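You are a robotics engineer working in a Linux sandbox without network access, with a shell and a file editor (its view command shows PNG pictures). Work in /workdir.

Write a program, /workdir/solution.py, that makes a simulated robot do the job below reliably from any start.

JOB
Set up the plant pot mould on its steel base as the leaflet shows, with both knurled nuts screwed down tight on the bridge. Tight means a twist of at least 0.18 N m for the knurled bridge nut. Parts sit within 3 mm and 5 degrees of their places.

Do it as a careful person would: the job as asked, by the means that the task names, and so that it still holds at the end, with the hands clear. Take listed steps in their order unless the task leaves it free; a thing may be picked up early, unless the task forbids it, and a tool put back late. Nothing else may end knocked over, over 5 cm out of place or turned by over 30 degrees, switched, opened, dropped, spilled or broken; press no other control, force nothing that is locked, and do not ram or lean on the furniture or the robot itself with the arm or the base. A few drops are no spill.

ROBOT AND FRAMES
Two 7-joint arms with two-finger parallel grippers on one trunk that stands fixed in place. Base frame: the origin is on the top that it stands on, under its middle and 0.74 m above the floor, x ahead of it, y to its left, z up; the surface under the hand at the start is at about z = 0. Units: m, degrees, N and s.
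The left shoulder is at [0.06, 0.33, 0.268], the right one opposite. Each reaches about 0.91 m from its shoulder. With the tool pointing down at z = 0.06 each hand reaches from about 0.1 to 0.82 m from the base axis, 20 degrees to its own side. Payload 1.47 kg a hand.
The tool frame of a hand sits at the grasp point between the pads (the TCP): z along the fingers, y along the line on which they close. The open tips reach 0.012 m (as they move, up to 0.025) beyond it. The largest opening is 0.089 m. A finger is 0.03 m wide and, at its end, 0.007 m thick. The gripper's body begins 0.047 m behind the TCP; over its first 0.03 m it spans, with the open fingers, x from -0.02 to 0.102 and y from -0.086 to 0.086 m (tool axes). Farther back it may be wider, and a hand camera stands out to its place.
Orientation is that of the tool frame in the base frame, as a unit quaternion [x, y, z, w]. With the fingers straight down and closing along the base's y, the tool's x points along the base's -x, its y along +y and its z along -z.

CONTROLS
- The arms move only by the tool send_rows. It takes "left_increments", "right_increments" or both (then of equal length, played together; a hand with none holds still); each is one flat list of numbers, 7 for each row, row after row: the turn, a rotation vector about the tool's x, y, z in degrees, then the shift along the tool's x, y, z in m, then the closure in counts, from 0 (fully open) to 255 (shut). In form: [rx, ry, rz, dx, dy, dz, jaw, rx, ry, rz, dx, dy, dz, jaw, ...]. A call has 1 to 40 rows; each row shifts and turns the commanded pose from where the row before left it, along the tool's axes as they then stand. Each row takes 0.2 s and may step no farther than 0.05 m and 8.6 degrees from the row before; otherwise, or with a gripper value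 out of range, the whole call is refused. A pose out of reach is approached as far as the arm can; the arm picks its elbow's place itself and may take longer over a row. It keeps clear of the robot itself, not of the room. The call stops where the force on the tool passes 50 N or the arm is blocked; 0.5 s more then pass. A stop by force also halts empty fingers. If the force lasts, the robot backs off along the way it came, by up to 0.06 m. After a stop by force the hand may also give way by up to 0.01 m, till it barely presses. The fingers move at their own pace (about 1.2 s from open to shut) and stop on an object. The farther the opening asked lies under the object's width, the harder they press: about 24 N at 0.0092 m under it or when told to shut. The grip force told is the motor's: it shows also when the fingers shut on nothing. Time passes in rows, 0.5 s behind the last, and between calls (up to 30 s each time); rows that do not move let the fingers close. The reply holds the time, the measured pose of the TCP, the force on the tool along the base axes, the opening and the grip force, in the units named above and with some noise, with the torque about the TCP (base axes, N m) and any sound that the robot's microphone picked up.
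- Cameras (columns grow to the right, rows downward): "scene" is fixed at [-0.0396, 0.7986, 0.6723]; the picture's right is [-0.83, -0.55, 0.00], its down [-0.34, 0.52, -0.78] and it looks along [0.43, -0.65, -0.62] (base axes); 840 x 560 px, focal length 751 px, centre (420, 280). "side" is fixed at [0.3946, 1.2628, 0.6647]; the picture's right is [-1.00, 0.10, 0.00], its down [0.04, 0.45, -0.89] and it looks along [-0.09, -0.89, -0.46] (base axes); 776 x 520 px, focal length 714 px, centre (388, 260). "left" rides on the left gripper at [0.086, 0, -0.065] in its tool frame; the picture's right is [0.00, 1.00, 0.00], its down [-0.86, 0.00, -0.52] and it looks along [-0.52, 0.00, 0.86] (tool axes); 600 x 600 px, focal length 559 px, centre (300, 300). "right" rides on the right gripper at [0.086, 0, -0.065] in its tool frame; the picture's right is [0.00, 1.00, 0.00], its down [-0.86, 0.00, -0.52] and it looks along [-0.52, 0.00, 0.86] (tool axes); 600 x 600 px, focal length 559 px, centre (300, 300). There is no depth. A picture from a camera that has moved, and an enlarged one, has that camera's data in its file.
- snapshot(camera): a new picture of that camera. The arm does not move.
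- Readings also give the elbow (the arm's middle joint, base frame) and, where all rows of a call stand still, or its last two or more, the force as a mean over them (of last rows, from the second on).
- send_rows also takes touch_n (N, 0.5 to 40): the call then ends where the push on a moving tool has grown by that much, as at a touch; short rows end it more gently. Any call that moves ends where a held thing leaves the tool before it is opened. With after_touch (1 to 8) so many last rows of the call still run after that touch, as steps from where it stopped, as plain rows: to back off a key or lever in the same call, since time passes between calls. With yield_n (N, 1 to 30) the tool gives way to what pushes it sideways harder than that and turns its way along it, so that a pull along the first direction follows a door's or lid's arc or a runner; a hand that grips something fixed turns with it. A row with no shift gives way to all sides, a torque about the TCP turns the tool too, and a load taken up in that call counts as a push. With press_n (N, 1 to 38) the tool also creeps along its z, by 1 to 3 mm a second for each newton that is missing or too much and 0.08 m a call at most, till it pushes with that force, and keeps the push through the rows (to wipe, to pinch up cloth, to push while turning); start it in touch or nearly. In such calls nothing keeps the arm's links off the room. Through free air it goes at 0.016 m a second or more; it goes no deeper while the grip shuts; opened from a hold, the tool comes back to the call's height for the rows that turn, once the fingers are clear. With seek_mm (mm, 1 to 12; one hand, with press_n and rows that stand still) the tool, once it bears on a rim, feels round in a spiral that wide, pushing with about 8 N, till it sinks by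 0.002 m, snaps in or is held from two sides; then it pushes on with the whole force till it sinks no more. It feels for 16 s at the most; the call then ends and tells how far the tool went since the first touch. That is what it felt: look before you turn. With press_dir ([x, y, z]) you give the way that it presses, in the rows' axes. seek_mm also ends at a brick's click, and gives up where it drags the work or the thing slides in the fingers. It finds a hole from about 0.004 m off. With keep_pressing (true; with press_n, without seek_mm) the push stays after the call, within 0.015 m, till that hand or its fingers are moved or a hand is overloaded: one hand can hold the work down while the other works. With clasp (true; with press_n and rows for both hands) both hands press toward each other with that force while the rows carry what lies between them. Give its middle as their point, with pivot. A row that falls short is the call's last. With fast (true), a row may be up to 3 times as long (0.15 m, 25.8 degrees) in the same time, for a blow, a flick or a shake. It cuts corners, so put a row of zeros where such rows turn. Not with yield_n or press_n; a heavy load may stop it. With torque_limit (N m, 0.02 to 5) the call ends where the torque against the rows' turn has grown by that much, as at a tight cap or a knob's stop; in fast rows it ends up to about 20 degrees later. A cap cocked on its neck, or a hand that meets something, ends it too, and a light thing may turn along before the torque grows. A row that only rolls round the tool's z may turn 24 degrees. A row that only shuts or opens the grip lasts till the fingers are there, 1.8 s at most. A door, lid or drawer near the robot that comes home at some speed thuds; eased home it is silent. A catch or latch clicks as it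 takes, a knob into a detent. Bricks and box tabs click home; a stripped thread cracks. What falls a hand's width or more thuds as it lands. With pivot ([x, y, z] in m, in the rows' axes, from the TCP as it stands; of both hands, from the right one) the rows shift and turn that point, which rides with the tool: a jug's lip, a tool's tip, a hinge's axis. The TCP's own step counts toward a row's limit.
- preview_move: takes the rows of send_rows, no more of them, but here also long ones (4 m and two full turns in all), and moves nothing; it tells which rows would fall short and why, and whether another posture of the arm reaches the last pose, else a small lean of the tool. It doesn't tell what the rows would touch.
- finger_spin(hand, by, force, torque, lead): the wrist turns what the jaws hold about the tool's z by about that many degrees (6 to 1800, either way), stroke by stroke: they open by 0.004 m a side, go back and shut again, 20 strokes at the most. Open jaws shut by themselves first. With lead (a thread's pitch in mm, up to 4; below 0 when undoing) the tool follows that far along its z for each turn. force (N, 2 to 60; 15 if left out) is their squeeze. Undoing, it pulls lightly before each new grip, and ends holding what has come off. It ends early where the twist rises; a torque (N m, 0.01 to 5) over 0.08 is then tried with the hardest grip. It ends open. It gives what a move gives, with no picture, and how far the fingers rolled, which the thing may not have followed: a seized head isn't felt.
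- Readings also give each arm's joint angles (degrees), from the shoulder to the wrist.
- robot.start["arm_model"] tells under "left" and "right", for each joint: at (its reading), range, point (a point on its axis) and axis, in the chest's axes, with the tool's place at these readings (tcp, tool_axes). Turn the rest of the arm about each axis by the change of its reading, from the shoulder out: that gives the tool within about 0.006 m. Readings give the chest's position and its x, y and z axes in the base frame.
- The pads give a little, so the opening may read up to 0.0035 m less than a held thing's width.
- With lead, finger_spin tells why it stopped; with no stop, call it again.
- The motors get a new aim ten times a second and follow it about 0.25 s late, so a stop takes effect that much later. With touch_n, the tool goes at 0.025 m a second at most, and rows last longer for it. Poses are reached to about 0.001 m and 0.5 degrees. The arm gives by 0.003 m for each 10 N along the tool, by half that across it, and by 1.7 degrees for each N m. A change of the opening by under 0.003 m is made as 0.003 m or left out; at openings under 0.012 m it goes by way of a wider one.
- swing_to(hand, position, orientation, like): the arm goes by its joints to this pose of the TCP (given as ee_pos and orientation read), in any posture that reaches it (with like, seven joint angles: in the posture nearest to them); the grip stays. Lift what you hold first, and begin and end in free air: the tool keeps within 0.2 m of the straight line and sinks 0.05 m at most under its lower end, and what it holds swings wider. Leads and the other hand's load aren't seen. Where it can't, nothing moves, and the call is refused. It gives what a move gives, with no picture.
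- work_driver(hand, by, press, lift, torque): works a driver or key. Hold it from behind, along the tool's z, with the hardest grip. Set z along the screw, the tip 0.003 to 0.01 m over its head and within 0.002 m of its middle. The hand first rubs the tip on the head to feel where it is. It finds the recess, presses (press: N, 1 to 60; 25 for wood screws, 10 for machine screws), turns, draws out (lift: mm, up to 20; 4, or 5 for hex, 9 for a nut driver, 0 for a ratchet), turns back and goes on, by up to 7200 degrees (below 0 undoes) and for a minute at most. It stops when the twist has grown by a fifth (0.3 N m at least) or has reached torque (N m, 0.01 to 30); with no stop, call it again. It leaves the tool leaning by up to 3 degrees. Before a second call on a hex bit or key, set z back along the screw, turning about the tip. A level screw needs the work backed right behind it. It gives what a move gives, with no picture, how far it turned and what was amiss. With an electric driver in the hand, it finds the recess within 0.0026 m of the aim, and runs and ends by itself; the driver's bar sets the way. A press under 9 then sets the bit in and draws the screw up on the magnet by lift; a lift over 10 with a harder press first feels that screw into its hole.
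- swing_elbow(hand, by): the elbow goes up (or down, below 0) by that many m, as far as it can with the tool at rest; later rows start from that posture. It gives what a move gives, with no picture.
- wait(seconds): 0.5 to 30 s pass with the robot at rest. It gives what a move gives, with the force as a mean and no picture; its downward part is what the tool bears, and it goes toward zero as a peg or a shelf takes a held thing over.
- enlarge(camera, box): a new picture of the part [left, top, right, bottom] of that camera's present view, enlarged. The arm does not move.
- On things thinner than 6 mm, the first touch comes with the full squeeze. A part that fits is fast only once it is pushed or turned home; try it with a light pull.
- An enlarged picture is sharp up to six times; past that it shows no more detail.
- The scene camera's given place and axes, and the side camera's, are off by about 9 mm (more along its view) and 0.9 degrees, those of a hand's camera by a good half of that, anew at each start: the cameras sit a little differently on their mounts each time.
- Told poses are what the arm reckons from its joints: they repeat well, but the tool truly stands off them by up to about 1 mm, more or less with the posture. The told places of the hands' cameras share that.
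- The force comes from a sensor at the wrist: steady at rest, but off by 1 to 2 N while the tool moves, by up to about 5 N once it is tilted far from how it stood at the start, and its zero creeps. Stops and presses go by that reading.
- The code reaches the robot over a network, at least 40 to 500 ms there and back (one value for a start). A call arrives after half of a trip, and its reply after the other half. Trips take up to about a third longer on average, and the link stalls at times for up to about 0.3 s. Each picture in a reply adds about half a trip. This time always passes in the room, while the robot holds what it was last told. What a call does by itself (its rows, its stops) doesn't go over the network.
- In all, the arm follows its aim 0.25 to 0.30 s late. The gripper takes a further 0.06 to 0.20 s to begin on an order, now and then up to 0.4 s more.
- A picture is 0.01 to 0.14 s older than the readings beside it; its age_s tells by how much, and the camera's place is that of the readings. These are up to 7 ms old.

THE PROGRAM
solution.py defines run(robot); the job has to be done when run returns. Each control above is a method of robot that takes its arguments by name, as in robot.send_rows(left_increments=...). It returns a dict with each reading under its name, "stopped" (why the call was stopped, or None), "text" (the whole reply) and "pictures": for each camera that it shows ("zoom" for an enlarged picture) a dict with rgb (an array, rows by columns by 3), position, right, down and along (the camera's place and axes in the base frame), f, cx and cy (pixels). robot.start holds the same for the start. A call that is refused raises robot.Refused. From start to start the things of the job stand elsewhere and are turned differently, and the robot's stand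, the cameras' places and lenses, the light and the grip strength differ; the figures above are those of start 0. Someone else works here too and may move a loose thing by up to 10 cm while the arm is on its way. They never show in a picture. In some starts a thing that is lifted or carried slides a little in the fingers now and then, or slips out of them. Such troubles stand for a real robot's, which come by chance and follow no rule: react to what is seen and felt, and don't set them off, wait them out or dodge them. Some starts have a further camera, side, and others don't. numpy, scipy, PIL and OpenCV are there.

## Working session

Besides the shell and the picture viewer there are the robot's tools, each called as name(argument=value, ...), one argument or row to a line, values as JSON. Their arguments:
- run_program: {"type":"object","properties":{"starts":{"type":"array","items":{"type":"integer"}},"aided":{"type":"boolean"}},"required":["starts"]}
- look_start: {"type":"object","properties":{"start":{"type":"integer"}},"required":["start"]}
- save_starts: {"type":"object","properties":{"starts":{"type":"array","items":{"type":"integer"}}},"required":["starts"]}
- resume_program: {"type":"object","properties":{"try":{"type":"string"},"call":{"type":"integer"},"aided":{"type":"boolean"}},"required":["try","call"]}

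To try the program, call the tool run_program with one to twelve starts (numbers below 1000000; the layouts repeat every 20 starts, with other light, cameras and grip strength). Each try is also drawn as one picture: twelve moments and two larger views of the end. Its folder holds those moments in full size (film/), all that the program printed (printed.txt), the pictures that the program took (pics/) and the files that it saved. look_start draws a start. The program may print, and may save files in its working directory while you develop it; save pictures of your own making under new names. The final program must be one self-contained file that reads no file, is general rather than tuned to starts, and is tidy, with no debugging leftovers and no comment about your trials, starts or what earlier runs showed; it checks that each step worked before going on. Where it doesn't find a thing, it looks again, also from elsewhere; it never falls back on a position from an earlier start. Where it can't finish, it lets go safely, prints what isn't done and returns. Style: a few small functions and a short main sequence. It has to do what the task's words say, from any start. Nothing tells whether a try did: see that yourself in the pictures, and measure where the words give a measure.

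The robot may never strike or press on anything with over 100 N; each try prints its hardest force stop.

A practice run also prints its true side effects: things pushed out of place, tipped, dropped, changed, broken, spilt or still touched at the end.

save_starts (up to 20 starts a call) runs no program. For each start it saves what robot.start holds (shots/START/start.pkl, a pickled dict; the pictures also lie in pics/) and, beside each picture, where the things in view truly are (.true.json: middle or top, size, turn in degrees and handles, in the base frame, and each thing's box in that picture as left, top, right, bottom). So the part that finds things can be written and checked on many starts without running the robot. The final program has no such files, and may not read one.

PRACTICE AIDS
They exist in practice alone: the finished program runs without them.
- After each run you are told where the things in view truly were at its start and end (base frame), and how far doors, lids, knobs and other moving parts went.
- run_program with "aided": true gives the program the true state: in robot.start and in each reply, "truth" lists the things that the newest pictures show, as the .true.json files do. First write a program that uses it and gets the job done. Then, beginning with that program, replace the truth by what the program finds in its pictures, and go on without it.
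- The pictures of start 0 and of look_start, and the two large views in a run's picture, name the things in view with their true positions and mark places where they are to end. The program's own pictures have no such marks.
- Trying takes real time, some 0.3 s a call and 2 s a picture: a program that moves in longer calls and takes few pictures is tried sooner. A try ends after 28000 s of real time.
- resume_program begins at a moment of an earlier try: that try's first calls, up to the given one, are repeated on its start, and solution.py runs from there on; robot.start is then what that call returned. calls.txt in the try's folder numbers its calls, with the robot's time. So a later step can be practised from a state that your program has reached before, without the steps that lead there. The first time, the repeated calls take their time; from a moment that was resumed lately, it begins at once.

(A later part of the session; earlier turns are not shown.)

View /workdir/runs/047_start28/film.png

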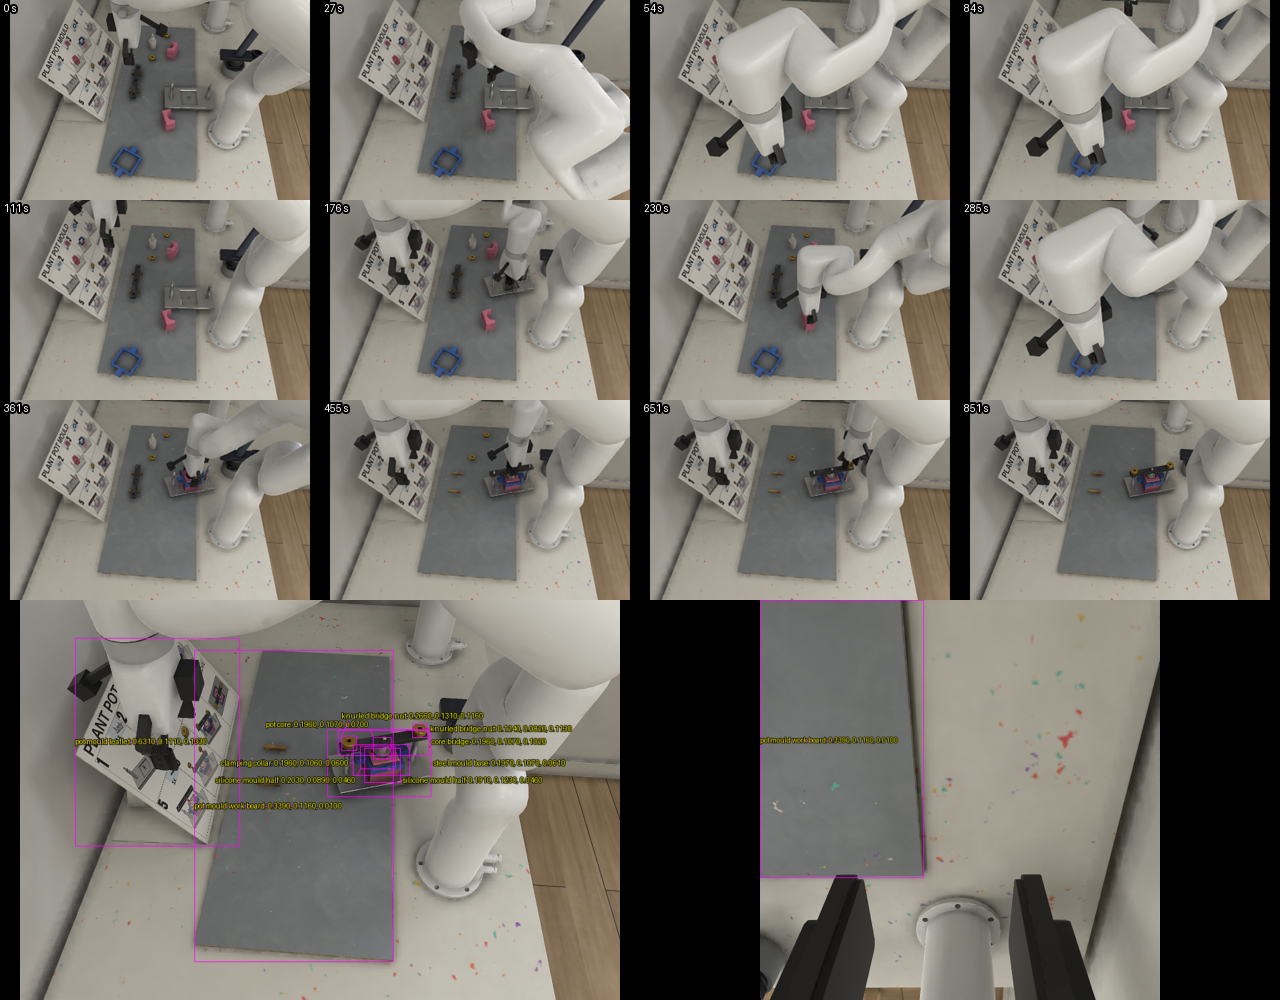

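```bash
cd /workdir; for s in 26 28 30 31 32 44; do echo == $s; grep -h "rose to\|twist\|rolled" runs/047_start$s/log.txt | cut -c1-420 | sed 's/.*gap/gap/' ; grep "## in\|seat error" runs/047_start$s/log.txt | grep -v "^.*seat error nut" | awk '/## in/{print}' | cut -c1-110; done
```

```text
== 26
gap 41.6 J [43, -2, 34, 134, 2, 48, 149] ['fingers rolled: 1050.0', 'strokes: 7']
gap 41.6 J [40, -2, 36, 134, 2, 47, 29] ['fingers rolled: 644.0', 'strokes: 6', 'stopped: the twist at the wrist rose to the torque asked for']
gap 41.6 J [107, 29, -45, 103, 23, 59, 175] ['fingers rolled: 1090.0', 'strokes: 7']
gap 41.6 J [74, 22, -7, 104, 2, 55, 38] ['fingers rolled: 619.0', 'strokes: 6', 'stopped: the twist at the wrist rose to the torque asked for']
[275s 322r] ## in half True (0, 0) [ 0.3  0.5  0.1 -0.1 -0.1  0.1]
[332s 370r] ## in half True (0, 0) [ 0.4  0.6  1.7  0.2 -0.1 -0.1]
[385s 412r] ## in collar True (0, 0) [ 0.3  0.9 -0.5 -0.   0.3 -0.5]
[440s 457r] ## in core True (0, 0) [ 0.7  0.3 -1.1 -0.2  0.2  0. ]
[487s 499r] ## in bridge True (0, 0) [-0.9 -0.6 -0.1  0.1  0.2  0.3]
[539s 550r] ## in nut True (0, 0) [-0.1  0.5  6.8  0.3 -0.1  0. ]
[727s 740r] ## in nut True (0, 0) [-0.2 -0.2  6.4  0.1  0.4 -0.2]
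== 28
gap 41.6 J [44, -3, 37, 135, 1, 47, 150] ['fingers rolled: 1050.0', 'strokes: 7']
gap 41.6 J [44, -2, 38, 135, 0, 47, -42] ['fingers rolled: 746.0', 'strokes: 7', 'stopped: the twist at the wrist rose to the torque asked for']
gap 42.0 J [58, 13, 8, 116, -3, 52, 163] ['fingers rolled: 1060.0', 'strokes: 7']
gap 42.5 J [34, 16, 34, 116, -13, 52, -29] ['fingers rolled: 736.0', 'strokes: 7', 'stopped: the twist at the wrist rose to the torque asked for']
[256s 284r] ## in half True (0, 0) [-0.6  0.1 -0.8 -0.3 -0.2 -0.3]
[309s 332r] ## in half True (0, 0) [ 0.3 -0.2 -1.5  0.1 -0.1  0.1]
[360s 372r] ## in collar True (0, 0) [-0.2 -0.5 -1.  -0.1 -0.   0.1]
[410s 412r] ## in core True (0, 0) [ 0.5  0.2 -1.3  0.3 -0.  -0.2]
[454s 449r] ## in bridge True (0, 0) [ 0.6  0.2 -0.3 -0.1 -0.3 -0.4]
[501s 492r] ## in nut True (0, 0) [ 0.1  0.2  5.2  0.1 -0.2 -0.2]
[694s 691r] ## in nut True (0, 0) [ 0.6 -0.3  5.6  0.3 -0.2  0.4]
== 30
gap 42.5 J [32, -10, 41, 141, 9, 46, 154] ['fingers rolled: 1060.0', 'strokes: 7']
gap 41.5 J [39, -9, 34, 141, 7, 46, 30] ['fingers rolled: 645.0', 'strokes: 6', 'stopped: the twist at the wrist rose to the torque asked for']
gap 42.5 J [42, -9, 4, 143, 0, 47, -161] ['fingers rolled: 1060.0', 'strokes: 7']
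gap 41.1 J [28, -10, 18, 143, 3, 46, -37] ['fingers rolled: 635.0', 'strokes: 6', 'stopped: the twist at the wrist rose to the torque asked for']
[329s 368r] ## in half True (0, 0) [-0.1  0.5 -0.7 -0.2 -0.1  0. ]
[385s 415r] ## in half True (0, 0) [-0.2  0.1 -0.8  0.3 -0.1 -0.2]
[441s 457r] ## in collar True (0, 0) [-0.5  0.2 -0.4 -0.1  0.3  0.2]
[593s 581r] ## in core True (0, 0) [ 0.3  0.1 -0.8 -0.1 -0.1 -0. ]
[646s 625r] ## in bridge True (0, 0) [-0.6  0.2  0.6 -0.1  0.3 -0. ]
[701s 677r] ## in nut True (0, 0) [-0.   0.2  6.2  0.1  0.1  0. ]
[999s 952r] ## in nut True (0, 0) [-0.   0.7  6.8  0.1  0.1 -0.3]
== 31
gap 42.0 J [50, 3, 27, 129, -1, 48, 151] ['fingers rolled: 1050.0', 'strokes: 7']
gap 42.3 J [38, 4, 40, 130, -3, 47, -34] ['fingers rolled: 745.0', 'strokes: 7', 'stopped: the twist at the wrist rose to the torque asked for']
gap 42.0 J [101, 30, -41, 99, 24, 59, 175] ['fingers rolled: 1090.0', 'strokes: 7']
gap 42.3 J [88, 26, -25, 100, 14, 56, 122] ['fingers rolled: 692.0', 'strokes: 6', 'stopped: the twist at the wrist rose to the torque asked for']
[292s 308r] ## in half True (0, 0) [-0.2  1.1 -0.2 -0.1  0.1  0.2]
[354s 358r] ## in half True (0, 0) [-0.2  0.1 -0.1 -0.2 -0.  -0. ]
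[410s 397r] ## in collar True (0, 0) [ 0.4 -0.5 -0.2  0.2 -0.2 -0.1]
[470s 442r] ## in core True (0, 0) [ 0.2  0.9 -0.6  0.1  0.  -0. ]
[526s 486r] ## in bridge True (0, 0) [-0.1 -0.2 -0.1  0.   0.1  0.1]
[590s 545r] ## in nut True (0, 0) [-0.1  0.1  5.4  0.4 -0.2 -0. ]
[800s 736r] ## in nut True (0, 0) [-0.4  0.2  6.9 -0.  -0.   0.3]
== 32
gap 42.0 J [41, 0, 26, 132, -1, 47, 152] ['fingers rolled: 1050.0', 'strokes: 7']
gap 42.4 J [36, 1, 31, 132, -1, 46, 49] ['fingers rolled: 644.0', 'strokes: 6', 'stopped: the twist at the wrist rose to the torque asked for']
gap 42.0 J [75, 28, -7, 95, 4, 59, 176] ['fingers rolled: 1080.0', 'strokes: 7']
gap 42.8 J [55, 29, 18, 94, -10, 60, 48] ['fingers rolled: 624.0', 'strokes: 6', 'stopped: the twist at the wrist rose to the torque asked for']
[322s 360r] ## in half True (0, 0) [ 0.  -0.3 -0.8  0.1  0.3  0.3]
[373s 404r] ## in half True (0, 0) [ 0.3  0.  -1.1  0.   0.1 -0.1]
[442s 469r] ## in collar True (0, 0) [-0.7  1.8 -0.  -0.6  0.2 -0.1]
[498s 517r] ## in core True (0, 0) [-0.  -0.2 -1.4 -0.2  0.   0.3]
[548s 559r] ## in bridge True (0, 0) [-0.6 -0.3  0.3  0.5 -0.1  0.2]
[601s 609r] ## in nut True (0, 0) [ 1.2 -0.3  5.9  0.   0.2 -0. ]
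[798s 797r] ## in nut True (0, 0) [ 0.7 -0.8  5.9  0.3 -0.  -0.3]
== 44
gap 41.6 J [33, -7, 37, 138, 5, 47, 146] ['fingers rolled: 1050.0', 'strokes: 7']
gap 41.6 J [36, -6, 33, 138, 3, 46, 30] ['fingers rolled: 654.0', 'strokes: 6', 'stopped: the twist at the wrist rose to the torque asked for']
gap 42.4 J [73, 18, 5, 108, -2, 53, 162] ['fingers rolled: 1060.0', 'strokes: 7']
gap 41.6 J [61, 20, 18, 108, -9, 53, 99] ['fingers rolled: 603.0', 'strokes: 8', 'stopped: the twist at the wrist rose to the torque asked for']
[255s 301r] ## in half True (0, 0) [ 0.6  0.5  0.4 -0.1  0.1  0.3]
[304s 343r] ## in half True (0, 0) [-0.5 -0.2 -0.9 -0.3 -0.  -0. ]
[355s 384r] ## in collar True (0, 0) [ 0.1 -0.1 -0.  -0.1  0.  -0.1]
[406s 423r] ## in core True (0, 0) [ 0.3  0.1 -1.4 -0.3  0.2 -0.1]
[447s 457r] ## in bridge True (0, 0) [-0.  -0.4 -0.3  0.2  0.1  0.2]
[497s 504r] ## in nut True (0, 0) [ 0.6 -1.1  5.5  0.1 -0.1  0. ]
[684s 692r] ## in nut True (0, 0) [ 0.1 -0.7  5.4  0.2 -0.1 -0.3]
```

```bash
cd /workdir; ls runs/047_start44 | grep -v "^v[0-9]"; ls runs/047_start44/film | head -20; grep -v "  fit v" runs/047_start44/log.txt | awk -F'[[s]' '($2>=490 && $2<=660) || $2>=684' | cut -c1-260
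```

```text
calls.txt
film
film.png
fits.pkl
log.txt
pics
printed.txt
solution.py
00_0s.png
01_27s.png
02_54s.png
03_82s.png
04_109s.png
05_166s.png
06_230s.png
07_283s.png
08_355s.png
09_449s.png
10_636s.png
11_844s.png
[490s 494r]   right at [203.1  50.1 148.6] yaw -110.5 tilt [ 1.73 -0.89] F [ 0.2  0.1 -0.4] gap 27.6 J [48, -8, 21, 139, 4, 46, -3] 
[492s 496r]   right at [202.9  50.1 142.7] yaw -110.5 tilt [ 1.83 -0.82] F [ 0.  -0.1  0.5] gap 27.2 J [48, -7, 21, 140, 3, 45, -2] ["stopped in row 5 (right hand): the force on the tool changed by as much as was asked; the commanded pose now lies on the row's
[495s 501r]   right at [202.9  49.2 142.3] yaw 159.5 tilt [-1.04 -1.91] F [-0.1 -3.9  3.8] gap 27.2 J [41, -6, 29, 138, 1, 48, 90] 
[497s 504r]   right at [202.5  49.3 142.5] yaw 159.4 tilt [-1.05 -1.91] F [-0.2 -1.8 -0.9] gap 27.2 J [41, -6, 29, 138, 1, 48, 90] ["stopped in row 6 (right hand): the force on the tool changed by as much as was asked; the commanded pose now lies on the row's 
[497s 504r] #  seat error nut [ 0.6 -1.1  5.5  0.1 -0.1  0. ]
[497s 504r] ## in nut True (0, 0) [ 0.6 -1.1  5.5  0.1 -0.1  0. ]
[498s 505r]   right at [203.1  50.4 142.4] yaw 159.4 tilt [-1.05 -1.91] F [ 0.  -0.1  0.1] gap 41.6 J [41, -6, 29, 138, 1, 48, 90] 
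[500s 506r]   right at [201.4  51.  182.5] yaw 159.4 tilt [-0.95 -2.04] F [ 0.   0.  -0.1] gap 41.6 J [42, -10, 28, 134, 3, 55, 88] 
[501s 508r]   right at [201.6  50.4 270.7] yaw 159.4 tilt [-0.84 -2.06] F [-0.2  0.   0.2] gap 41.6 J [41, -15, 27, 124, 5, 70, 86] 
[504s 509r]   right at [202.6  49.1 270.3] yaw -110.6 tilt [-0.16  0.03] F [ 0.1  0.4 -0.4] gap 41.6 J [64, -14, 4, 124, 1, 70, -1] 
[505s 509r]   right at [202.1  48.8 270.4] yaw -110.6 tilt [-0.25 -0.04] F [-0.2 -0.1 -0.2] gap 41.6 J [64, -14, 5, 124, 1, 70, -1] 
[506s 510r]   right at [202.1  48.8 270.5] yaw -110.7 tilt [-0.25 -0.04] F [-0.1  0.  -0.1] gap 41.6 J [64, -14, 5, 124, 1, 70, -1] 
[506s 510r] view 57 right tool [202.1  48.8 270.5] yaw -110.7 tilt [-0.25 -0.04] gap 41.6
[506s 511r]    settle v57 nut q 0.84 [202.8  50.2 116.6] yaw -50.6 tilt [-0.45  0.13] by [-0.8  1.2  1.6 -0.2 -0.   0. ]
[511s 513r]   right at [203.5  50.  163.5] yaw -110.7 tilt [-0.32  0.06] F [-0.1  0.   0. ] gap 41.6 J [63, -7, 6, 136, 1, 52, -1] 
[512s 514r]   right at [203.5  50.2 164. ] yaw -110.7 tilt [-0.25 -0.04] F [ 0.   0.  -0.2] gap 41.6 J [63, -7, 6, 136, 1, 52, -1] 
[512s 514r] view 58 right tool [203.5  50.2 164. ] yaw -110.7 tilt [-0.25 -0.04] gap 41.6
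[512s 515r]    settle v58 nut q 0.78 [203.5  50.3 116. ] yaw -50.6 tilt [-0.3   0.14] by [ 0.3  0.6 -0.6  0.1  0.1  0. ]
[514s 516r]   right at [203.3  51.4 143.5] yaw -110.7 tilt [-0.33  0.47] F [-0.2  0.2  0. ] gap 41.6 J [63, -5, 6, 137, 1, 48, -1] 
[578s 581r]   right at [201.2  49.2 141. ] yaw 99.3 tilt [-0.06 -0.25] F [ 0.3  0.1 -0.1] gap 41.6 J [33, -7, 37, 138, 5, 47, 146] ['fingers rolled: 1050.0', 'strokes: 7']
[636s 643r]   right at [201.8  49.5 138.1] yaw -142.2 tilt [-0.32 -0.84] F [ 0.4 -0.2  0.1] gap 41.6 J [36, -6, 33, 138, 3, 46, 30] ['fingers rolled: 654.0', 'strokes: 6', 'stopped: the twist at the wrist rose to the torque asked for']
[638s 644r]   right at [200.9  49.9 178.4] yaw -142.2 tilt [-0.32 -0.84] F [ 0.6 -0.3 -0.2] gap 41.6 J [37, -10, 32, 135, 6, 54, 28] 
[639s 645r]   right at [200.9  49.9 178.1] yaw -142.2 tilt [-0.32 -0.84] F [ 0.3  0.  -0.3] gap 41.6 J [37, -10, 32, 135, 6, 54, 28] 
[639s 646r] view 59 right tool [200.9  49.9 178.1] yaw -142.2 tilt [-0.32 -0.84] gap 41.6
[639s 647r]    settle v59 base q 0.58 [190.1 123.1   9.1] yaw 99.4 tilt [-0.27  0.17] by [-0.3  0.4 -0.   0.1 -0.1  0.1]
[639s 647r]    settle v59 nut q 0.63 [203.2  49.6 109.9] yaw -50.6 tilt [-0.24  0.17] by [ 0.3 -0.6  0.9  0.   0.1 -0. ]
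[639s 647r] #  seat error nut [ 0.3  0.4  0.5  0.   0.  -0.1]
[642s 649r]   right at [200.8  49.5 270. ] yaw -142.1 tilt [-0.21 -0.8 ] F [ 0.2 -0.2  0. ] gap 41.6 J [37, -16, 30, 124, 8, 70, 25] 
[644s 650r]   right at [ 313.2 -241.5  270.2] yaw -149.7 tilt [-0.08 -0.14] F [ 0.4 -0.1 -0.3] gap 41.6 J [1, -44, 14, 146, 10, 78, -22] 
[644s 650r]   right at [ 313.4 -241.   270.3] yaw -149.7 tilt [-0.08 -0.14] F [ 0.3  0.  -0.3] gap 41.6 J [1, -44, 14, 145, 10, 78, -22] 
[646s 651r]   right at [ 313.4 -241.   270.3] yaw -149.7 tilt [-0.08 -0.14] F [ 0.3  0.  -0.2] gap 41.6 J [1, -44, 14, 145, 10, 78, -22] 
[646s 651r] view 60 right tool [ 313.4 -241.   270.3] yaw -149.7 tilt [-0.08 -0.14] gap 41.6
[646s 651r]    settle v60 nut q 0.72 [ 314.4 -241.4    9.1] yaw 0.0 tilt [-0.02  0.03] by [ 1.1 -0.2  0.2 -0.   0.   0. ]
[655s 656r]   right at [ 312.5 -241.3   57.9] yaw -150.3 tilt [-0.22 -0.06] F [ 0.1  0.  -0.3] gap 41.6 J [2, -20, 21, 169, 14, 31, -20] 
[656s 657r]   right at [ 312.6 -241.3   58.1] yaw -150.3 tilt [-0.19 -0.17] F [0.3 0.  0. ] gap 41.6 J [2, -20, 21, 169, 14, 31, -20] 
[656s 657r] view 61 right tool [ 312.6 -241.3   58.1] yaw -150.3 tilt [-0.19 -0.17] gap 41.6
[656s 658r]    settle v61 nut q 0.71 [ 314.7 -242.4    9.2] yaw 0.0 tilt [0.05 0.06] by [ 0.3 -0.9  0.2  0.1  0.   0. ]
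[658s 658r]   right at [ 314.6 -242.3   35.4] yaw -149.7 tilt [0.27 0.31] F [ 0.2  0.  -0.2] gap 41.6 J [1, -14, 22, 169, 13, 24, -20] 
[658s 658r] ## take nut right 0.028
[659s 660r]   right at [ 314.6 -242.3   35.4] yaw -149.7 tilt [0.3 0.2] F [ 0.4  0.  -0.2] gap 27.2 J [1, -14, 22, 169, 13, 24, -20] 
[684s 692r]   right at [176.5 197.  141.3] yaw 159.0 tilt [-0.41 -0.97] F [-0.1 -0.8  0.4] gap 27.2 J [52, 21, 29, 108, -14, 55, 108] ["stopped in row 3 (right hand): the force on the tool changed by as much as was asked; the commanded pose now lies on the row
[684s 692r] #  seat error nut [ 0.1 -0.7  5.4  0.2 -0.1 -0.3]
[684s 692r] ## in nut True (0, 0) [ 0.1 -0.7  5.4  0.2 -0.1 -0.3]
[685s 693r]   right at [176.1 198.  141.4] yaw 159.0 tilt [-0.41 -0.97] F [ 0.3 -0.1 -0.1] gap 41.6 J [52, 21, 29, 107, -14, 55, 108] 
[686s 694r]   right at [175.8 197.8 181.7] yaw 159.0 tilt [-0.41 -0.97] F [ 0.3 -0.2 -0.2] gap 41.6 J [51, 18, 30, 104, -11, 60, 107] 
[688s 695r]   right at [175.9 197.4 269.8] yaw 159.0 tilt [-0.28 -0.88] F [ 0.4 -0.2 -0.4] gap 41.6 J [51, 14, 31, 94, -8, 74, 104] 
[690s 696r]   right at [237.5 126.6 270. ] yaw 159.0 tilt [-0.28 -0.88] F [ 0.2  0.  -0.1] gap 41.6 J [43, 3, 27, 107, -2, 70, 92] 
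[692s 697r]   right at [185.1 186.7 269.8] yaw -102.5 tilt [-0.02 -0.16] F [ 0.2 -0.3  0.1] gap 41.6 J [75, 11, 2, 97, -1, 72, -1] 
[693s 697r]   right at [185.1 186.7 270.2] yaw -102.6 tilt [-0.02 -0.16] F [ 0.3 -0.1 -0.1] gap 41.6 J [75, 11, 2, 97, -1, 72, -1] 
[694s 698r]   right at [185.1 186.7 270.1] yaw -102.6 tilt [-0.02 -0.16] F [ 0.2 -0.1 -0.3] gap 41.6 J [75, 11, 2, 97, -1, 72, -1] 
[694s 699r] view 64 right tool [185.1 186.7 270.1] yaw -102.6 tilt [-0.02 -0.16] gap 41.6
[694s 699r]    settle v64 nut q 0.87 [177.1 197.9 116.4] yaw -51.0 tilt [-0.37  0.04] by [-0.8  1.1  1.7 -0.4  0.   0. ]
[700s 702r]   right at [177.3 198.1 163.6] yaw -102.6 tilt [-0.18 -0.14] F [ 0.4 -0.2 -0.3] gap 41.6 J [75, 17, 3, 106, -1, 57, 1] 
[700s 702r]   right at [177.3 198.2 163.8] yaw -102.6 tilt [-0.18 -0.14] F [ 0.3 -0.1 -0.1] gap 41.6 J [75, 17, 3, 106, -1, 57, 1] 
[700s 703r] view 65 right tool [177.3 198.2 163.8] yaw -102.6 tilt [-0.18 -0.14] gap 41.6
[700s 703r]    settle v65 nut q 0.72 [177.3 198.3 115.8] yaw -51.0 tilt [-0.26  0.02] by [-0.2  0.5 -0.6  0.1  0.1  0. ]
[702s 704r]   right at [176.9 198.1 143.2] yaw -102.6 tilt [-0.38  0.29] F [ 0.2 -0.1 -0.2] gap 41.6 J [74, 19, 3, 107, -1, 55, 1] 
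[767s 771r]   right at [176.4 197.4 139.1] yaw 96.6 tilt [ 0.34 -0.3 ] F [ 0.4 -0.2 -0.1] gap 42.4 J [73, 18, 5, 108, -2, 53, 162] ['fingers rolled: 1060.0', 'strokes: 7']
[836s 849r]   right at [176.6 197.1 137.3] yaw 164.9 tilt [-0.01 -0.92] F [ 0.4  0.  -0.2] gap 41.6 J [61, 20, 18, 108, -9, 53, 99] ['fingers rolled: 603.0', 'strokes: 8', 'stopped: the twist at the wrist rose to the torque asked for']
[838s 850r]   right at [175.7 196.5 177.4] yaw 164.9 tilt [-0.01 -0.92] F [ 0.1 -0.2 -0.3] gap 41.6 J [61, 16, 19, 106, -7, 59, 98] 
[839s 851r]   right at [175.6 196.7 177.2] yaw 164.9 tilt [-0.01 -0.92] F [ 0.1 -0.1 -0.4] gap 41.6 J [61, 17, 19, 106, -7, 59, 98] 
[839s 852r] view 66 right tool [175.6 196.7 177.2] yaw 164.9 tilt [-0.01 -0.92] gap 41.6
[839s 852r]    settle v66 base q 0.52 [188.5 122.6   8.8] yaw 99.4 tilt [-0.15  0.04] by [ 0.2  0.9 -0.9  0.  -0.1  0. ]
[839s 853r]    settle v66 nut q 0.76 [176.9 196.5 109. ] yaw -51.0 tilt [-0.01  0.21] by [ 1.1 -1.5  0.1  0.   0.3  0. ]
[839s 853r] #  seat error nut [ 0.6  0.2  0.4 -0.   0.2 -0.4]
[842s 854r]   right at [176.  196.9 270.3] yaw 164.9 tilt [ 0.01 -0.81] F [ 0.7  0.1 -0.3] gap 41.6 J [61, 13, 20, 95, -5, 73, 96] 
[844s 855r]   right at [ 429.9 -330.1  329.9] yaw 179.8 tilt [0. 0.] F [ 0.4  0.1 -0.1] gap 41.6 J [0, -21, 0, 121, 0, 80, 0] 
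[844s 855r] ## SAY The mould is set up.
```

run_program(
  starts=[20,41,42,43,45,47,29,33,34,35,36,37],
)

```text
start 20: the program ran to its end; ended at 1347 s after 446 calls; force stops 0; side effects: none; picture: runs/048_start20/film.png
truly, at the start (base frame, m): steel mould base middle [0.275, 0.098, 0.063], turned 58.0 degrees; silicone mould half middle [0.279, 0.306, 0.037], turned -70.0 degrees; silicone mould half middle [0.279, -0.074, 0.037], turned 75.0 degrees; clamping collar middle [0.428, 0.457, 0.017], turned -61.0 degrees; pot core middle [0.311, -0.212, 0.05], turned 171.0 degrees; core bridge middle [0.429, 0.116, 0.025], turned -90.0 degrees; knurled bridge nut middle [0.435, -0.072, 0.016], turned -56.0 degrees; knurled bridge nut middle [0.406, -0.202, 0.016], turned -175.0 degrees; pot mould work board middle [0.339, 0.116, 0.01], turned -90.0 degrees; pot mould leaflet middle [0.624, 0.116, 0.133], turned -90.0 degrees
truly, at the end (base frame, m): steel mould base middle [0.275, 0.098, 0.063], turned 58.0 degrees; silicone mould half middle [0.29, 0.089, 0.047], turned -122.0 degrees; silicone mould half middle [0.259, 0.107, 0.047], turned 58.0 degrees; clamping collar middle [0.275, 0.098, 0.061], turned -122.0 degrees; pot core middle [0.275, 0.098, 0.072], turned -159.0 degrees; core bridge middle [0.275, 0.098, 0.103], turned -122.0 degrees; knurled bridge nut middle [0.315, 0.162, 0.116], turned 4.0 degrees; knurled bridge nut middle [0.235, 0.034, 0.116], turned -165.0 degrees
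[472s] Looking again: the nut isn't in the fingers.
[594s] Looking again: the nut isn't in the fingers.
[927s] Looking again: the nut isn't in the fingers.
[1050s] Looking again: the nut isn't in the fingers.
[1346s] The mould is set up.

start 41: the program ran to its end; ended at 958 s after 313 calls; force stops 0; side effects: none; picture: runs/048_start41/film.png
truly, at the start (base frame, m): steel mould base middle [0.222, 0.116, 0.063], turned -123.0 degrees; silicone mould half middle [0.279, 0.306, 0.037], turned -70.0 degrees; silicone mould half middle [0.279, -0.074, 0.037], turned 75.0 degrees; clamping collar middle [0.421, 0.42, 0.017], turned -139.0 degrees; pot core middle [0.405, -0.199, 0.05], turned -169.0 degrees; core bridge middle [0.429, 0.116, 0.025], turned -90.0 degrees; knurled bridge nut middle [0.473, 0.222, 0.016], turned -13.0 degrees; knurled bridge nut middle [0.312, -0.142, 0.016], turned -43.0 degrees; pot mould leaflet middle [0.636, 0.185, 0.133], turned -90.0 degrees; pot mould work board middle [0.339, 0.116, 0.01], turned -90.0 degrees
truly, at the end (base frame, m): steel mould base middle [0.222, 0.116, 0.063], turned -123.0 degrees; silicone mould half middle [0.237, 0.106, 0.047], turned -124.0 degrees; silicone mould half middle [0.207, 0.126, 0.047], turned 56.0 degrees; clamping collar middle [0.222, 0.116, 0.061], turned 56.0 degrees; pot core middle [0.221, 0.116, 0.072], turned -142.0 degrees; core bridge middle [0.222, 0.116, 0.103], turned -123.0 degrees; knurled bridge nut middle [0.263, 0.179, 0.116], turned -32.0 degrees; knurled bridge nut middle [0.181, 0.054, 0.116], turned 19.0 degrees; pot mould leaflet middle [0.636, 0.185, 0.133], turned -90.0 degrees; pot mould work board middle [0.339, 0.116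, 0.01], turned -90.0 degrees
[694s] Looking again: the nut isn't where it was.
[958s] The mould is set up.

start 42: the program ran to its end; ended at 951 s after 316 calls; force stops 0; side effects: none; picture: runs/048_start42/film.png
truly, at the start (base frame, m): steel mould base middle [0.205, 0.112, 0.061], turned 3.0 degrees; silicone mould half middle [0.279, 0.356, 0.037], turned -70.0 degrees; silicone mould half middle [0.279, -0.024, 0.037], turned 75.0 degrees; clamping collar middle [0.453, 0.455, 0.017], turned -102.0 degrees; pot core middle [0.42, -0.063, 0.05], turned -8.0 degrees; core bridge middle [0.429, 0.166, 0.025], turned -90.0 degrees; knurled bridge nut middle [0.477, 0.019, 0.016], turned 100.0 degrees; knurled bridge nut middle [0.492, -0.142, 0.016], turned 144.0 degrees; pot mould work board middle [0.339, 0.166, 0.01], turned -90.0 degrees; pot mould leaflet middle [0.629, 0.18, 0.133], turned -91.0 degrees
truly, at the end (base frame, m): steel mould base middle [0.205, 0.112, 0.061], turned 3.0 degrees; silicone mould half middle [0.206, 0.095, 0.046], turned -177.0 degrees; silicone mould half middle [0.204, 0.131, 0.046], turned 3.0 degrees; clamping collar middle [0.205, 0.112, 0.06], turned -176.0 degrees; pot core middle [0.205, 0.112, 0.07], turned 25.0 degrees; core bridge middle [0.205, 0.112, 0.102], turned 4.0 degrees; knurled bridge nut middle [0.129, 0.108, 0.114], turned 176.0 degrees; knurled bridge nut middle [0.279, 0.117, 0.116], turned 154.0 degrees
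[210s] Looking again: the half isn't where it was.
[951s] The mould is set up.

start 43: the program ran to its end; ended at 1003 s after 312 calls; force stops 0; side effects: none; picture: runs/048_start43/film.png
truly, at the start (base frame, m): steel mould base middle [0.255, 0.102, 0.063], turned 25.0 degrees; silicone mould half middle [0.279, 0.306, 0.037], turned -70.0 degrees; silicone mould half middle [0.279, -0.074, 0.037], turned 75.0 degrees; clamping collar middle [0.409, 0.427, 0.017], turned -153.0 degrees; pot core middle [0.39, -0.226, 0.05], turned 16.0 degrees; core bridge middle [0.429, 0.116, 0.025], turned -90.0 degrees; knurled bridge nut middle [0.457, -0.08, 0.016], turned 149.0 degrees; knurled bridge nut middle [0.319, -0.146, 0.016], turned 58.0 degrees; pot mould work board middle [0.339, 0.116, 0.01], turned -90.0 degrees; pot mould leaflet middle [0.624, 0.116, 0.133], turned -90.0 degrees
truly, at the end (base frame, m): steel mould base middle [0.255, 0.102, 0.063], turned 25.0 degrees; silicone mould half middle [0.263, 0.085, 0.047], turned -155.0 degrees; silicone mould half middle [0.247, 0.118, 0.047], turned 25.0 degrees; clamping collar middle [0.255, 0.102, 0.061], turned -155.0 degrees; pot core middle [0.255, 0.102, 0.072], turned 40.0 degrees; core bridge middle [0.255, 0.102, 0.103], turned 25.0 degrees; knurled bridge nut middle [0.187, 0.07, 0.116], turned -135.0 degrees; knurled bridge nut middle [0.323, 0.134, 0.116], turned 88.0 degrees
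[502s] Looking again: the nut isn't where it was.
[1003s] The mould is set up.

start 45: the program ran to its end; ended at 1661 s after 646 calls; force stops 0; side effects: pm nut1 is still touched; picture: runs/048_start45/film.png
truly, at the start (base frame, m): steel mould base middle [0.217, 0.148, 0.063], turned 80.0 degrees; silicone mould half middle [0.279, 0.306, 0.037], turned -70.0 degrees; silicone mould half middle [0.279, -0.074, 0.037], turned 75.0 degrees; clamping collar middle [0.409, 0.421, 0.017], turned -80.0 degrees; pot core middle [0.343, -0.223, 0.05], turned 28.0 degrees; core bridge middle [0.429, 0.116, 0.025], turned -90.0 degrees; knurled bridge nut middle [0.345, -0.019, 0.016], turned 61.0 degrees; knurled bridge nut middle [0.46, -0.113, 0.016], turned 38.0 degrees; pot mould work board middle [0.339, 0.116, 0.01], turned -90.0 degrees; pot mould leaflet middle [0.626, 0.094, 0.133], turned -90.0 degrees
truly, at the end (base frame, m): steel mould base middle [0.217, 0.138, 0.063], turned 80.0 degrees; silicone mould half middle [0.235, 0.135, 0.047], turned -100.0 degrees; silicone mould half middle [0.199, 0.141, 0.047], turned 80.0 degrees; clamping collar middle [0.217, 0.139, 0.061], turned 80.0 degrees; pot core middle [0.215, 0.139, 0.072], turned 79.0 degrees; core bridge middle [0.213, 0.14, 0.113], turned -103.0 degrees; knurled bridge nut middle [0.23, 0.212, 0.118], turned -81.0 degrees; knurled bridge nut middle [0.205, 0.065, 0.137], turned 35.0 degrees; pot mould work board middle [0.339, 0.116, 0.01], turned -90.0 degrees; pot mould leaflet middle [0.626, 0.094, 0.133], turned -90.0 degrees
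[291s] Looking again: the half isn't where it was.
[651s] Looking again: the nut isn't in the fingers.
[780s] Looking again: the hand met something on its way to the nut.
insert failed nut (0, 0)
insert failed nut (0, 0)
insert failed nut (1.5, 0)
insert failed nut (-1.5, 0)
insert failed nut (0, 1.5)
insert failed nut (0, -1.5)
[1052s] Looking again: the nut doesn't go in.
insert failed nut (0, 0)
insert failed nut (0, 0)
insert failed nut (1.5, 0)
insert failed nut (-1.5, 0)
insert failed nut (0, 1.5)
insert failed nut (0, -1.5)
[1199s] Looking again: the nut doesn't go in.
insert failed nut (0, 0)
insert failed nut (0, 0)
insert failed nut (1.5, 0)
insert failed nut (-1.5, 0)
insert failed nut (0, 1.5)
insert failed nut (0, -1.5)
[1522s] Looking again: the nut doesn't go in.
insert failed nut (0, 0)
insert failed nut (0, 0)
insert failed nut (1.5, 0)
insert failed nut (-1.5, 0)
insert failed nut (0, 1.5)
insert failed nut (0, -1.5)
[1661s] Looking again: the nut doesn't go in.
dev: gave up

start 47: the program ran to its end; ended at 968 s after 352 calls; force stops 0; side effects: none; picture: runs/048_start47/film.png
truly, at the start (base frame, m): steel mould base middle [0.269, 0.017, 0.063], turned -69.0 degrees; silicone mould half middle [0.279, 0.206, 0.037], turned -70.0 degrees; silicone mould half middle [0.279, -0.174, 0.037], turned 75.0 degrees; clamping collar middle [0.357, 0.351, 0.017], turned 131.0 degrees; pot core middle [0.359, -0.292, 0.05], turned 81.0 degrees; core bridge middle [0.429, 0.016, 0.025], turned -90.0 degrees; knurled bridge nut middle [0.492, -0.043, 0.016], turned -105.0 degrees; knurled bridge nut middle [0.436, -0.292, 0.016], turned -8.0 degrees; pot mould leaflet middle [0.625, 0.136, 0.133], turned -90.0 degrees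; pot mould work board middle [0.339, 0.016, 0.01], turned -90.0 degrees
truly, at the end (base frame, m): steel mould base middle [0.269, 0.017, 0.063], turned -69.0 degrees; silicone mould half middle [0.286, 0.024, 0.047], turned -69.0 degrees; silicone mould half middle [0.252, 0.011, 0.047], turned 110.0 degrees; clamping collar middle [0.269, 0.017, 0.061], turned -69.0 degrees; pot core middle [0.269, 0.017, 0.072], turned 131.0 degrees; core bridge middle [0.269, 0.017, 0.103], turned -70.0 degrees; knurled bridge nut middle [0.243, 0.087, 0.116], turned 107.0 degrees; knurled bridge nut middle [0.295, -0.053, 0.116], turned 52.0 degrees
[275s] Looking again: the collar isn't where it was.
[345s] Looking again: the collar isn't in the fingers.
[968s] The mould is set up.

start 29: the program ran to its end; ended at 1086 s after 358 calls; force stops 0; side effects: none; picture: runs/048_start29/film.png
truly, at the start (base frame, m): steel mould base middle [0.18, 0.165, 0.061], turned 4.0 degrees; silicone mould half middle [0.279, 0.306, 0.037], turned -70.0 degrees; silicone mould half middle [0.279, -0.074, 0.037], turned 75.0 degrees; clamping collar middle [0.428, 0.405, 0.017], turned -173.0 degrees; pot core middle [0.375, -0.246, 0.05], turned -124.0 degrees; core bridge middle [0.429, 0.116, 0.025], turned -90.0 degrees; knurled bridge nut middle [0.35, 0.04, 0.016], turned 70.0 degrees; knurled bridge nut middle [0.466, -0.185, 0.016], turned -135.0 degrees; pot mould work board middle [0.339, 0.116, 0.01], turned -90.0 degrees; pot mould leaflet middle [0.634, 0.126, 0.133], turned -89.0 degrees
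truly, at the end (base frame, m): steel mould base middle [0.178, 0.103, 0.061], turned 15.0 degrees; silicone mould half middle [0.174, 0.12, 0.045], turned 15.0 degrees; silicone mould half middle [0.183, 0.085, 0.045], turned -165.0 degrees; clamping collar middle [0.179, 0.103, 0.059], turned -165.0 degrees; pot core middle [0.178, 0.103, 0.07], turned -80.0 degrees; core bridge middle [0.177, 0.102, 0.102], turned -165.0 degrees; knurled bridge nut middle [0.104, 0.084, 0.113], turned 93.0 degrees; knurled bridge nut middle [0.249, 0.122, 0.117], turned -86.0 degrees; pot mould leaflet middle [0.634, 0.126, 0.133], turned -89.0 degrees; pot mould work board middle [0.339, 0.116, 0.01], turned -90.0 degrees
[256s] Looking again: the half isn't in the fingers.
[1086s] The mould is set up.

start 33: the program ran to its end; ended at 844 s after 288 calls; force stops 0; side effects: none; picture: runs/048_start33/film.png
truly, at the start (base frame, m): steel mould base middle [0.241, 0.103, 0.063], turned -160.0 degrees; silicone mould half middle [0.278, 0.346, 0.037], turned -70.0 degrees; silicone mould half middle [0.279, -0.034, 0.037], turned 75.0 degrees; clamping collar middle [0.327, 0.485, 0.017], turned -26.0 degrees; pot core middle [0.336, -0.18, 0.05], turned -75.0 degrees; core bridge middle [0.429, 0.157, 0.025], turned -90.0 degrees; knurled bridge nut middle [0.383, 0.147, 0.016], turned 91.0 degrees; knurled bridge nut middle [0.426, -0.177, 0.016], turned -13.0 degrees; pot mould work board middle [0.339, 0.156, 0.01], turned -90.0 degrees; pot mould leaflet middle [0.624, 0.166, 0.133], turned -90.0 degrees
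truly, at the end (base frame, m): steel mould base middle [0.241, 0.103, 0.063], turned -160.0 degrees; silicone mould half middle [0.247, 0.086, 0.047], turned -160.0 degrees; silicone mould half middle [0.235, 0.12, 0.047], turned 20.0 degrees; clamping collar middle [0.241, 0.104, 0.061], turned 20.0 degrees; pot core middle [0.241, 0.104, 0.072], turned -25.0 degrees; core bridge middle [0.241, 0.103, 0.103], turned 20.0 degrees; knurled bridge nut middle [0.312, 0.128, 0.116], turned 55.0 degrees; knurled bridge nut middle [0.17, 0.078, 0.116], turned 39.0 degrees; pot mould leaflet middle [0.624, 0.166, 0.133], turned -90.0 degrees; pot mould work board middle [0.339, 0.156, 0.01], turned -90.0 degrees
[844s] The mould is set up.

start 34: the program ran to its end; ended at 1299 s after 394 calls; force stops 0; side effects: none; picture: runs/048_start34/film.png
truly, at the start (base frame, m): steel mould base middle [0.199, 0.165, 0.061], turned -19.0 degrees; silicone mould half middle [0.279, 0.306, 0.037], turned -70.0 degrees; silicone mould half middle [0.279, -0.074, 0.037], turned 75.0 degrees; clamping collar middle [0.453, 0.364, 0.017], turned -88.0 degrees; pot core middle [0.368, -0.24, 0.05], turned -103.0 degrees; core bridge middle [0.429, 0.116, 0.025], turned -90.0 degrees; knurled bridge nut middle [0.486, 0.057, 0.016], turned 172.0 degrees; knurled bridge nut middle [0.49, -0.125, 0.016], turned 127.0 degrees; pot mould work board middle [0.339, 0.116, 0.01], turned -90.0 degrees; pot mould leaflet middle [0.63, 0.106, 0.133], turned -91.0 degrees
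truly, at the end (base frame, m): steel mould base middle [0.197, 0.107, 0.061], turned -17.0 degrees; silicone mould half middle [0.192, 0.089, 0.046], turned 163.0 degrees; silicone mould half middle [0.203, 0.124, 0.046], turned -17.0 degrees; clamping collar middle [0.197, 0.106, 0.06], turned 163.0 degrees; pot core middle [0.197, 0.107, 0.07], turned -58.0 degrees; core bridge middle [0.196, 0.107, 0.102], turned -17.0 degrees; knurled bridge nut middle [0.268, 0.085, 0.116], turned 59.0 degrees; knurled bridge nut middle [0.125, 0.129, 0.113], turned -48.0 degrees
[898s] Looking again: the nut isn't in the fingers.
[1299s] The mould is set up.

start 35: the program did not end by itself; ended at 153 s after 70 calls; force stops 0; side effects: none; picture: runs/048_start35/film.png
truly, at the start (base frame, m): steel mould base middle [0.201, 0.065, 0.063], turned 84.0 degrees; silicone mould half middle [0.279, 0.256, 0.037], turned -70.0 degrees; silicone mould half middle [0.279, -0.124, 0.037], turned 75.0 degrees; clamping collar middle [0.345, 0.407, 0.017], turned 173.0 degrees; pot core middle [0.305, -0.256, 0.05], turned 76.0 degrees; core bridge middle [0.429, 0.066, 0.025], turned -90.0 degrees; knurled bridge nut middle [0.474, 0.145, 0.016], turned -152.0 degrees; knurled bridge nut middle [0.368, -0.169, 0.016], turned 18.0 degrees; pot mould work board middle [0.339, 0.066, 0.01], turned -90.0 degrees; pot mould leaflet middle [0.633, -0.006, 0.133], turned -90.0 degrees
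truly, at the end (base frame, m): steel mould base middle [0.201, 0.065, 0.063], turned 84.0 degrees; silicone mould half middle [0.279, 0.256, 0.037], turned -70.0 degrees; silicone mould half middle [0.279, -0.124, 0.037], turned 75.0 degrees; clamping collar middle [0.345, 0.407, 0.017], turned 173.0 degrees; pot core middle [0.305, -0.256, 0.05], turned 76.0 degrees; core bridge middle [0.429, 0.066, 0.025], turned -90.0 degrees; knurled bridge nut middle [0.474, 0.145, 0.016], turned -152.0 degrees; knurled bridge nut middle [0.368, -0.169, 0.016], turned 18.0 degrees; pot mould leaflet middle [0.633, -0.006, 0.133], turned -90.0 degrees; pot mould work board middle [0.339, 0.066, 0.01], turned -90.0 degrees

start 36: the program ran to its end; ended at 929 s after 314 calls; force stops 0; side effects: none; picture: runs/048_start36/film.png
truly, at the start (base frame, m): steel mould base middle [0.266, 0.172, 0.063], turned 166.0 degrees; silicone mould half middle [0.279, 0.306, 0.037], turned -70.0 degrees; silicone mould half middle [0.279, -0.074, 0.037], turned 75.0 degrees; clamping collar middle [0.358, 0.427, 0.017], turned 140.0 degrees; pot core middle [0.39, -0.215, 0.05], turned -79.0 degrees; core bridge middle [0.429, 0.116, 0.025], turned -90.0 degrees; knurled bridge nut middle [0.475, -0.038, 0.016], turned 9.0 degrees; knurled bridge nut middle [0.329, -0.181, 0.016], turned 126.0 degrees; pot mould leaflet middle [0.629, 0.113, 0.133], turned -88.0 degrees; pot mould work board middle [0.339, 0.116, 0.01], turned -90.0 degrees
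truly, at the end (base frame, m): steel mould base middle [0.266, 0.172, 0.063], turned 166.0 degrees; silicone mould half middle [0.262, 0.155, 0.047], turned 165.0 degrees; silicone mould half middle [0.271, 0.19, 0.047], turned -14.0 degrees; clamping collar middle [0.266, 0.172, 0.061], turned 166.0 degrees; pot core middle [0.267, 0.173, 0.072], turned -33.0 degrees; core bridge middle [0.267, 0.172, 0.103], turned -15.0 degrees; knurled bridge nut middle [0.339, 0.154, 0.116], turned 3.0 degrees; knurled bridge nut middle [0.193, 0.191, 0.116], turned 179.0 degrees
[218s] Looking again: the half isn't where it was.
[929s] The mould is set up.

start 37: the program ran to its end; ended at 878 s after 287 calls; force stops 0; side effects: none; picture: runs/048_start37/film.png
truly, at the start (base frame, m): steel mould base middle [0.277, 0.048, 0.063], turned -4.0 degrees; silicone mould half middle [0.279, 0.306, 0.037], turned -70.0 degrees; silicone mould half middle [0.279, -0.074, 0.037], turned 75.0 degrees; clamping collar middle [0.421, 0.446, 0.017], turned 93.0 degrees; pot core middle [0.44, -0.209, 0.05], turned -8.0 degrees; core bridge middle [0.429, 0.116, 0.025], turned -90.0 degrees; knurled bridge nut middle [0.496, 0.244, 0.016], turned 110.0 degrees; knurled bridge nut middle [0.308, -0.216, 0.016], turned -104.0 degrees; pot mould leaflet middle [0.624, 0.116, 0.133], turned -90.0 degrees; pot mould work board middle [0.339, 0.116, 0.01], turned -90.0 degrees
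truly, at the end (base frame, m): steel mould base middle [0.277, 0.048, 0.063], turned -4.0 degrees; silicone mould half middle [0.276, 0.03, 0.047], turned 176.0 degrees; silicone mould half middle [0.278, 0.066, 0.047], turned -4.0 degrees; clamping collar middle [0.277, 0.048, 0.061], turned -4.0 degrees; pot core middle [0.278, 0.049, 0.072], turned 18.0 degrees; core bridge middle [0.278, 0.049, 0.103], turned -4.0 degrees; knurled bridge nut middle [0.352, 0.043, 0.116], turned 22.0 degrees; knurled bridge nut middle [0.202, 0.053, 0.116], turned -73.0 degrees
[878s] The mould is set up.
```

```bash
cd /workdir; cat runs/048_start35/printed.txt; tail -5 runs/048_start35/calls.txt; tail -8 runs/048_start35/log.txt | cut -c1-250; ls runs/048_start35; free -m; nproc; dmesg 2>/dev/null | tail -5
```

```text
66 147.9 s wait
67 148.3 s snapshot
68 151.0 s swing_to
69 152.4 s wait
70 152.9 s snapshot
[144s 132r]   right at [ 469.8 -151.6  329.8] yaw 179.8 tilt [0. 0.] F [-0.2 -0.4 -0.3] gap 72.1 J [22, -6, 1, 107, 0, 79, 24] 
[146s 133r]   right at [ 469.7 -149.7  329.7] yaw 179.8 tilt [0. 0.] F [-0.3 -0.1 -0.3] gap 88.7 J [23, -6, 1, 107, 0, 79, 24] 
[148s 134r]   right at [ 469.6 -149.8  329.7] yaw 179.8 tilt [0. 0.] F [-0.1 -0.4 -0.2] gap 88.7 J [23, -6, 1, 107, 0, 79, 24] 
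[148s 134r] view 17 right tool [ 469.6 -149.8  329.7] yaw 179.8 tilt [0. 0.] gap 88.7
[151s 136r]   right at [470.3  59.3 329.8] yaw 179.8 tilt [0. 0.] F [-0.1 -0.5 -0.4] gap 88.7 J [42, 18, 1, 77, 0, 85, 44] 
[152s 136r]   right at [470.2  59.3 329.9] yaw 179.8 tilt [0. 0.] F [-0.1 -0.5 -0.4] gap 88.7 J [42, 18, 1, 77, 0, 85, 44] 
[152s 137r] view 18 right tool [470.2  59.3 329.9] yaw 179.8 tilt [0. 0.] gap 88.7
[152s 141r]       fit v18 [338.4  65.5   8. ] yaw 0.1 tilt [-0.03 -0.02] share 0.59 moved [-1.58 -2.48 -0.97 -0.03 -0.02  0.11]
calls.txt
film
film.png
fits.pkl
log.txt
pics
printed.txt
solution.py
v001.jpg
v001.pkl
v002.jpg
v002.pkl
v003.jpg
v003.pkl
v004.jpg
v004.pkl
v005.jpg
v005.pkl
v006.jpg
v006.pkl
v007.jpg
v007.pkl
v008.jpg
v008.pkl
v009.jpg
v009.pkl
v010.jpg
v010.pkl
v011.jpg
v011.pkl
v012.jpg
v012.pkl
v013.jpg
v013.pkl
v014.jpg
v014.pkl
v015.jpg
v015.pkl
v016.jpg
v016.pkl
v017.jpg
v017.pkl
v018.jpg
v018.pkl
               total        used        free      shared  buff/cache   available
Mem:            3984         391        2970          13         862        3592
Swap:              0           0           0
2
```

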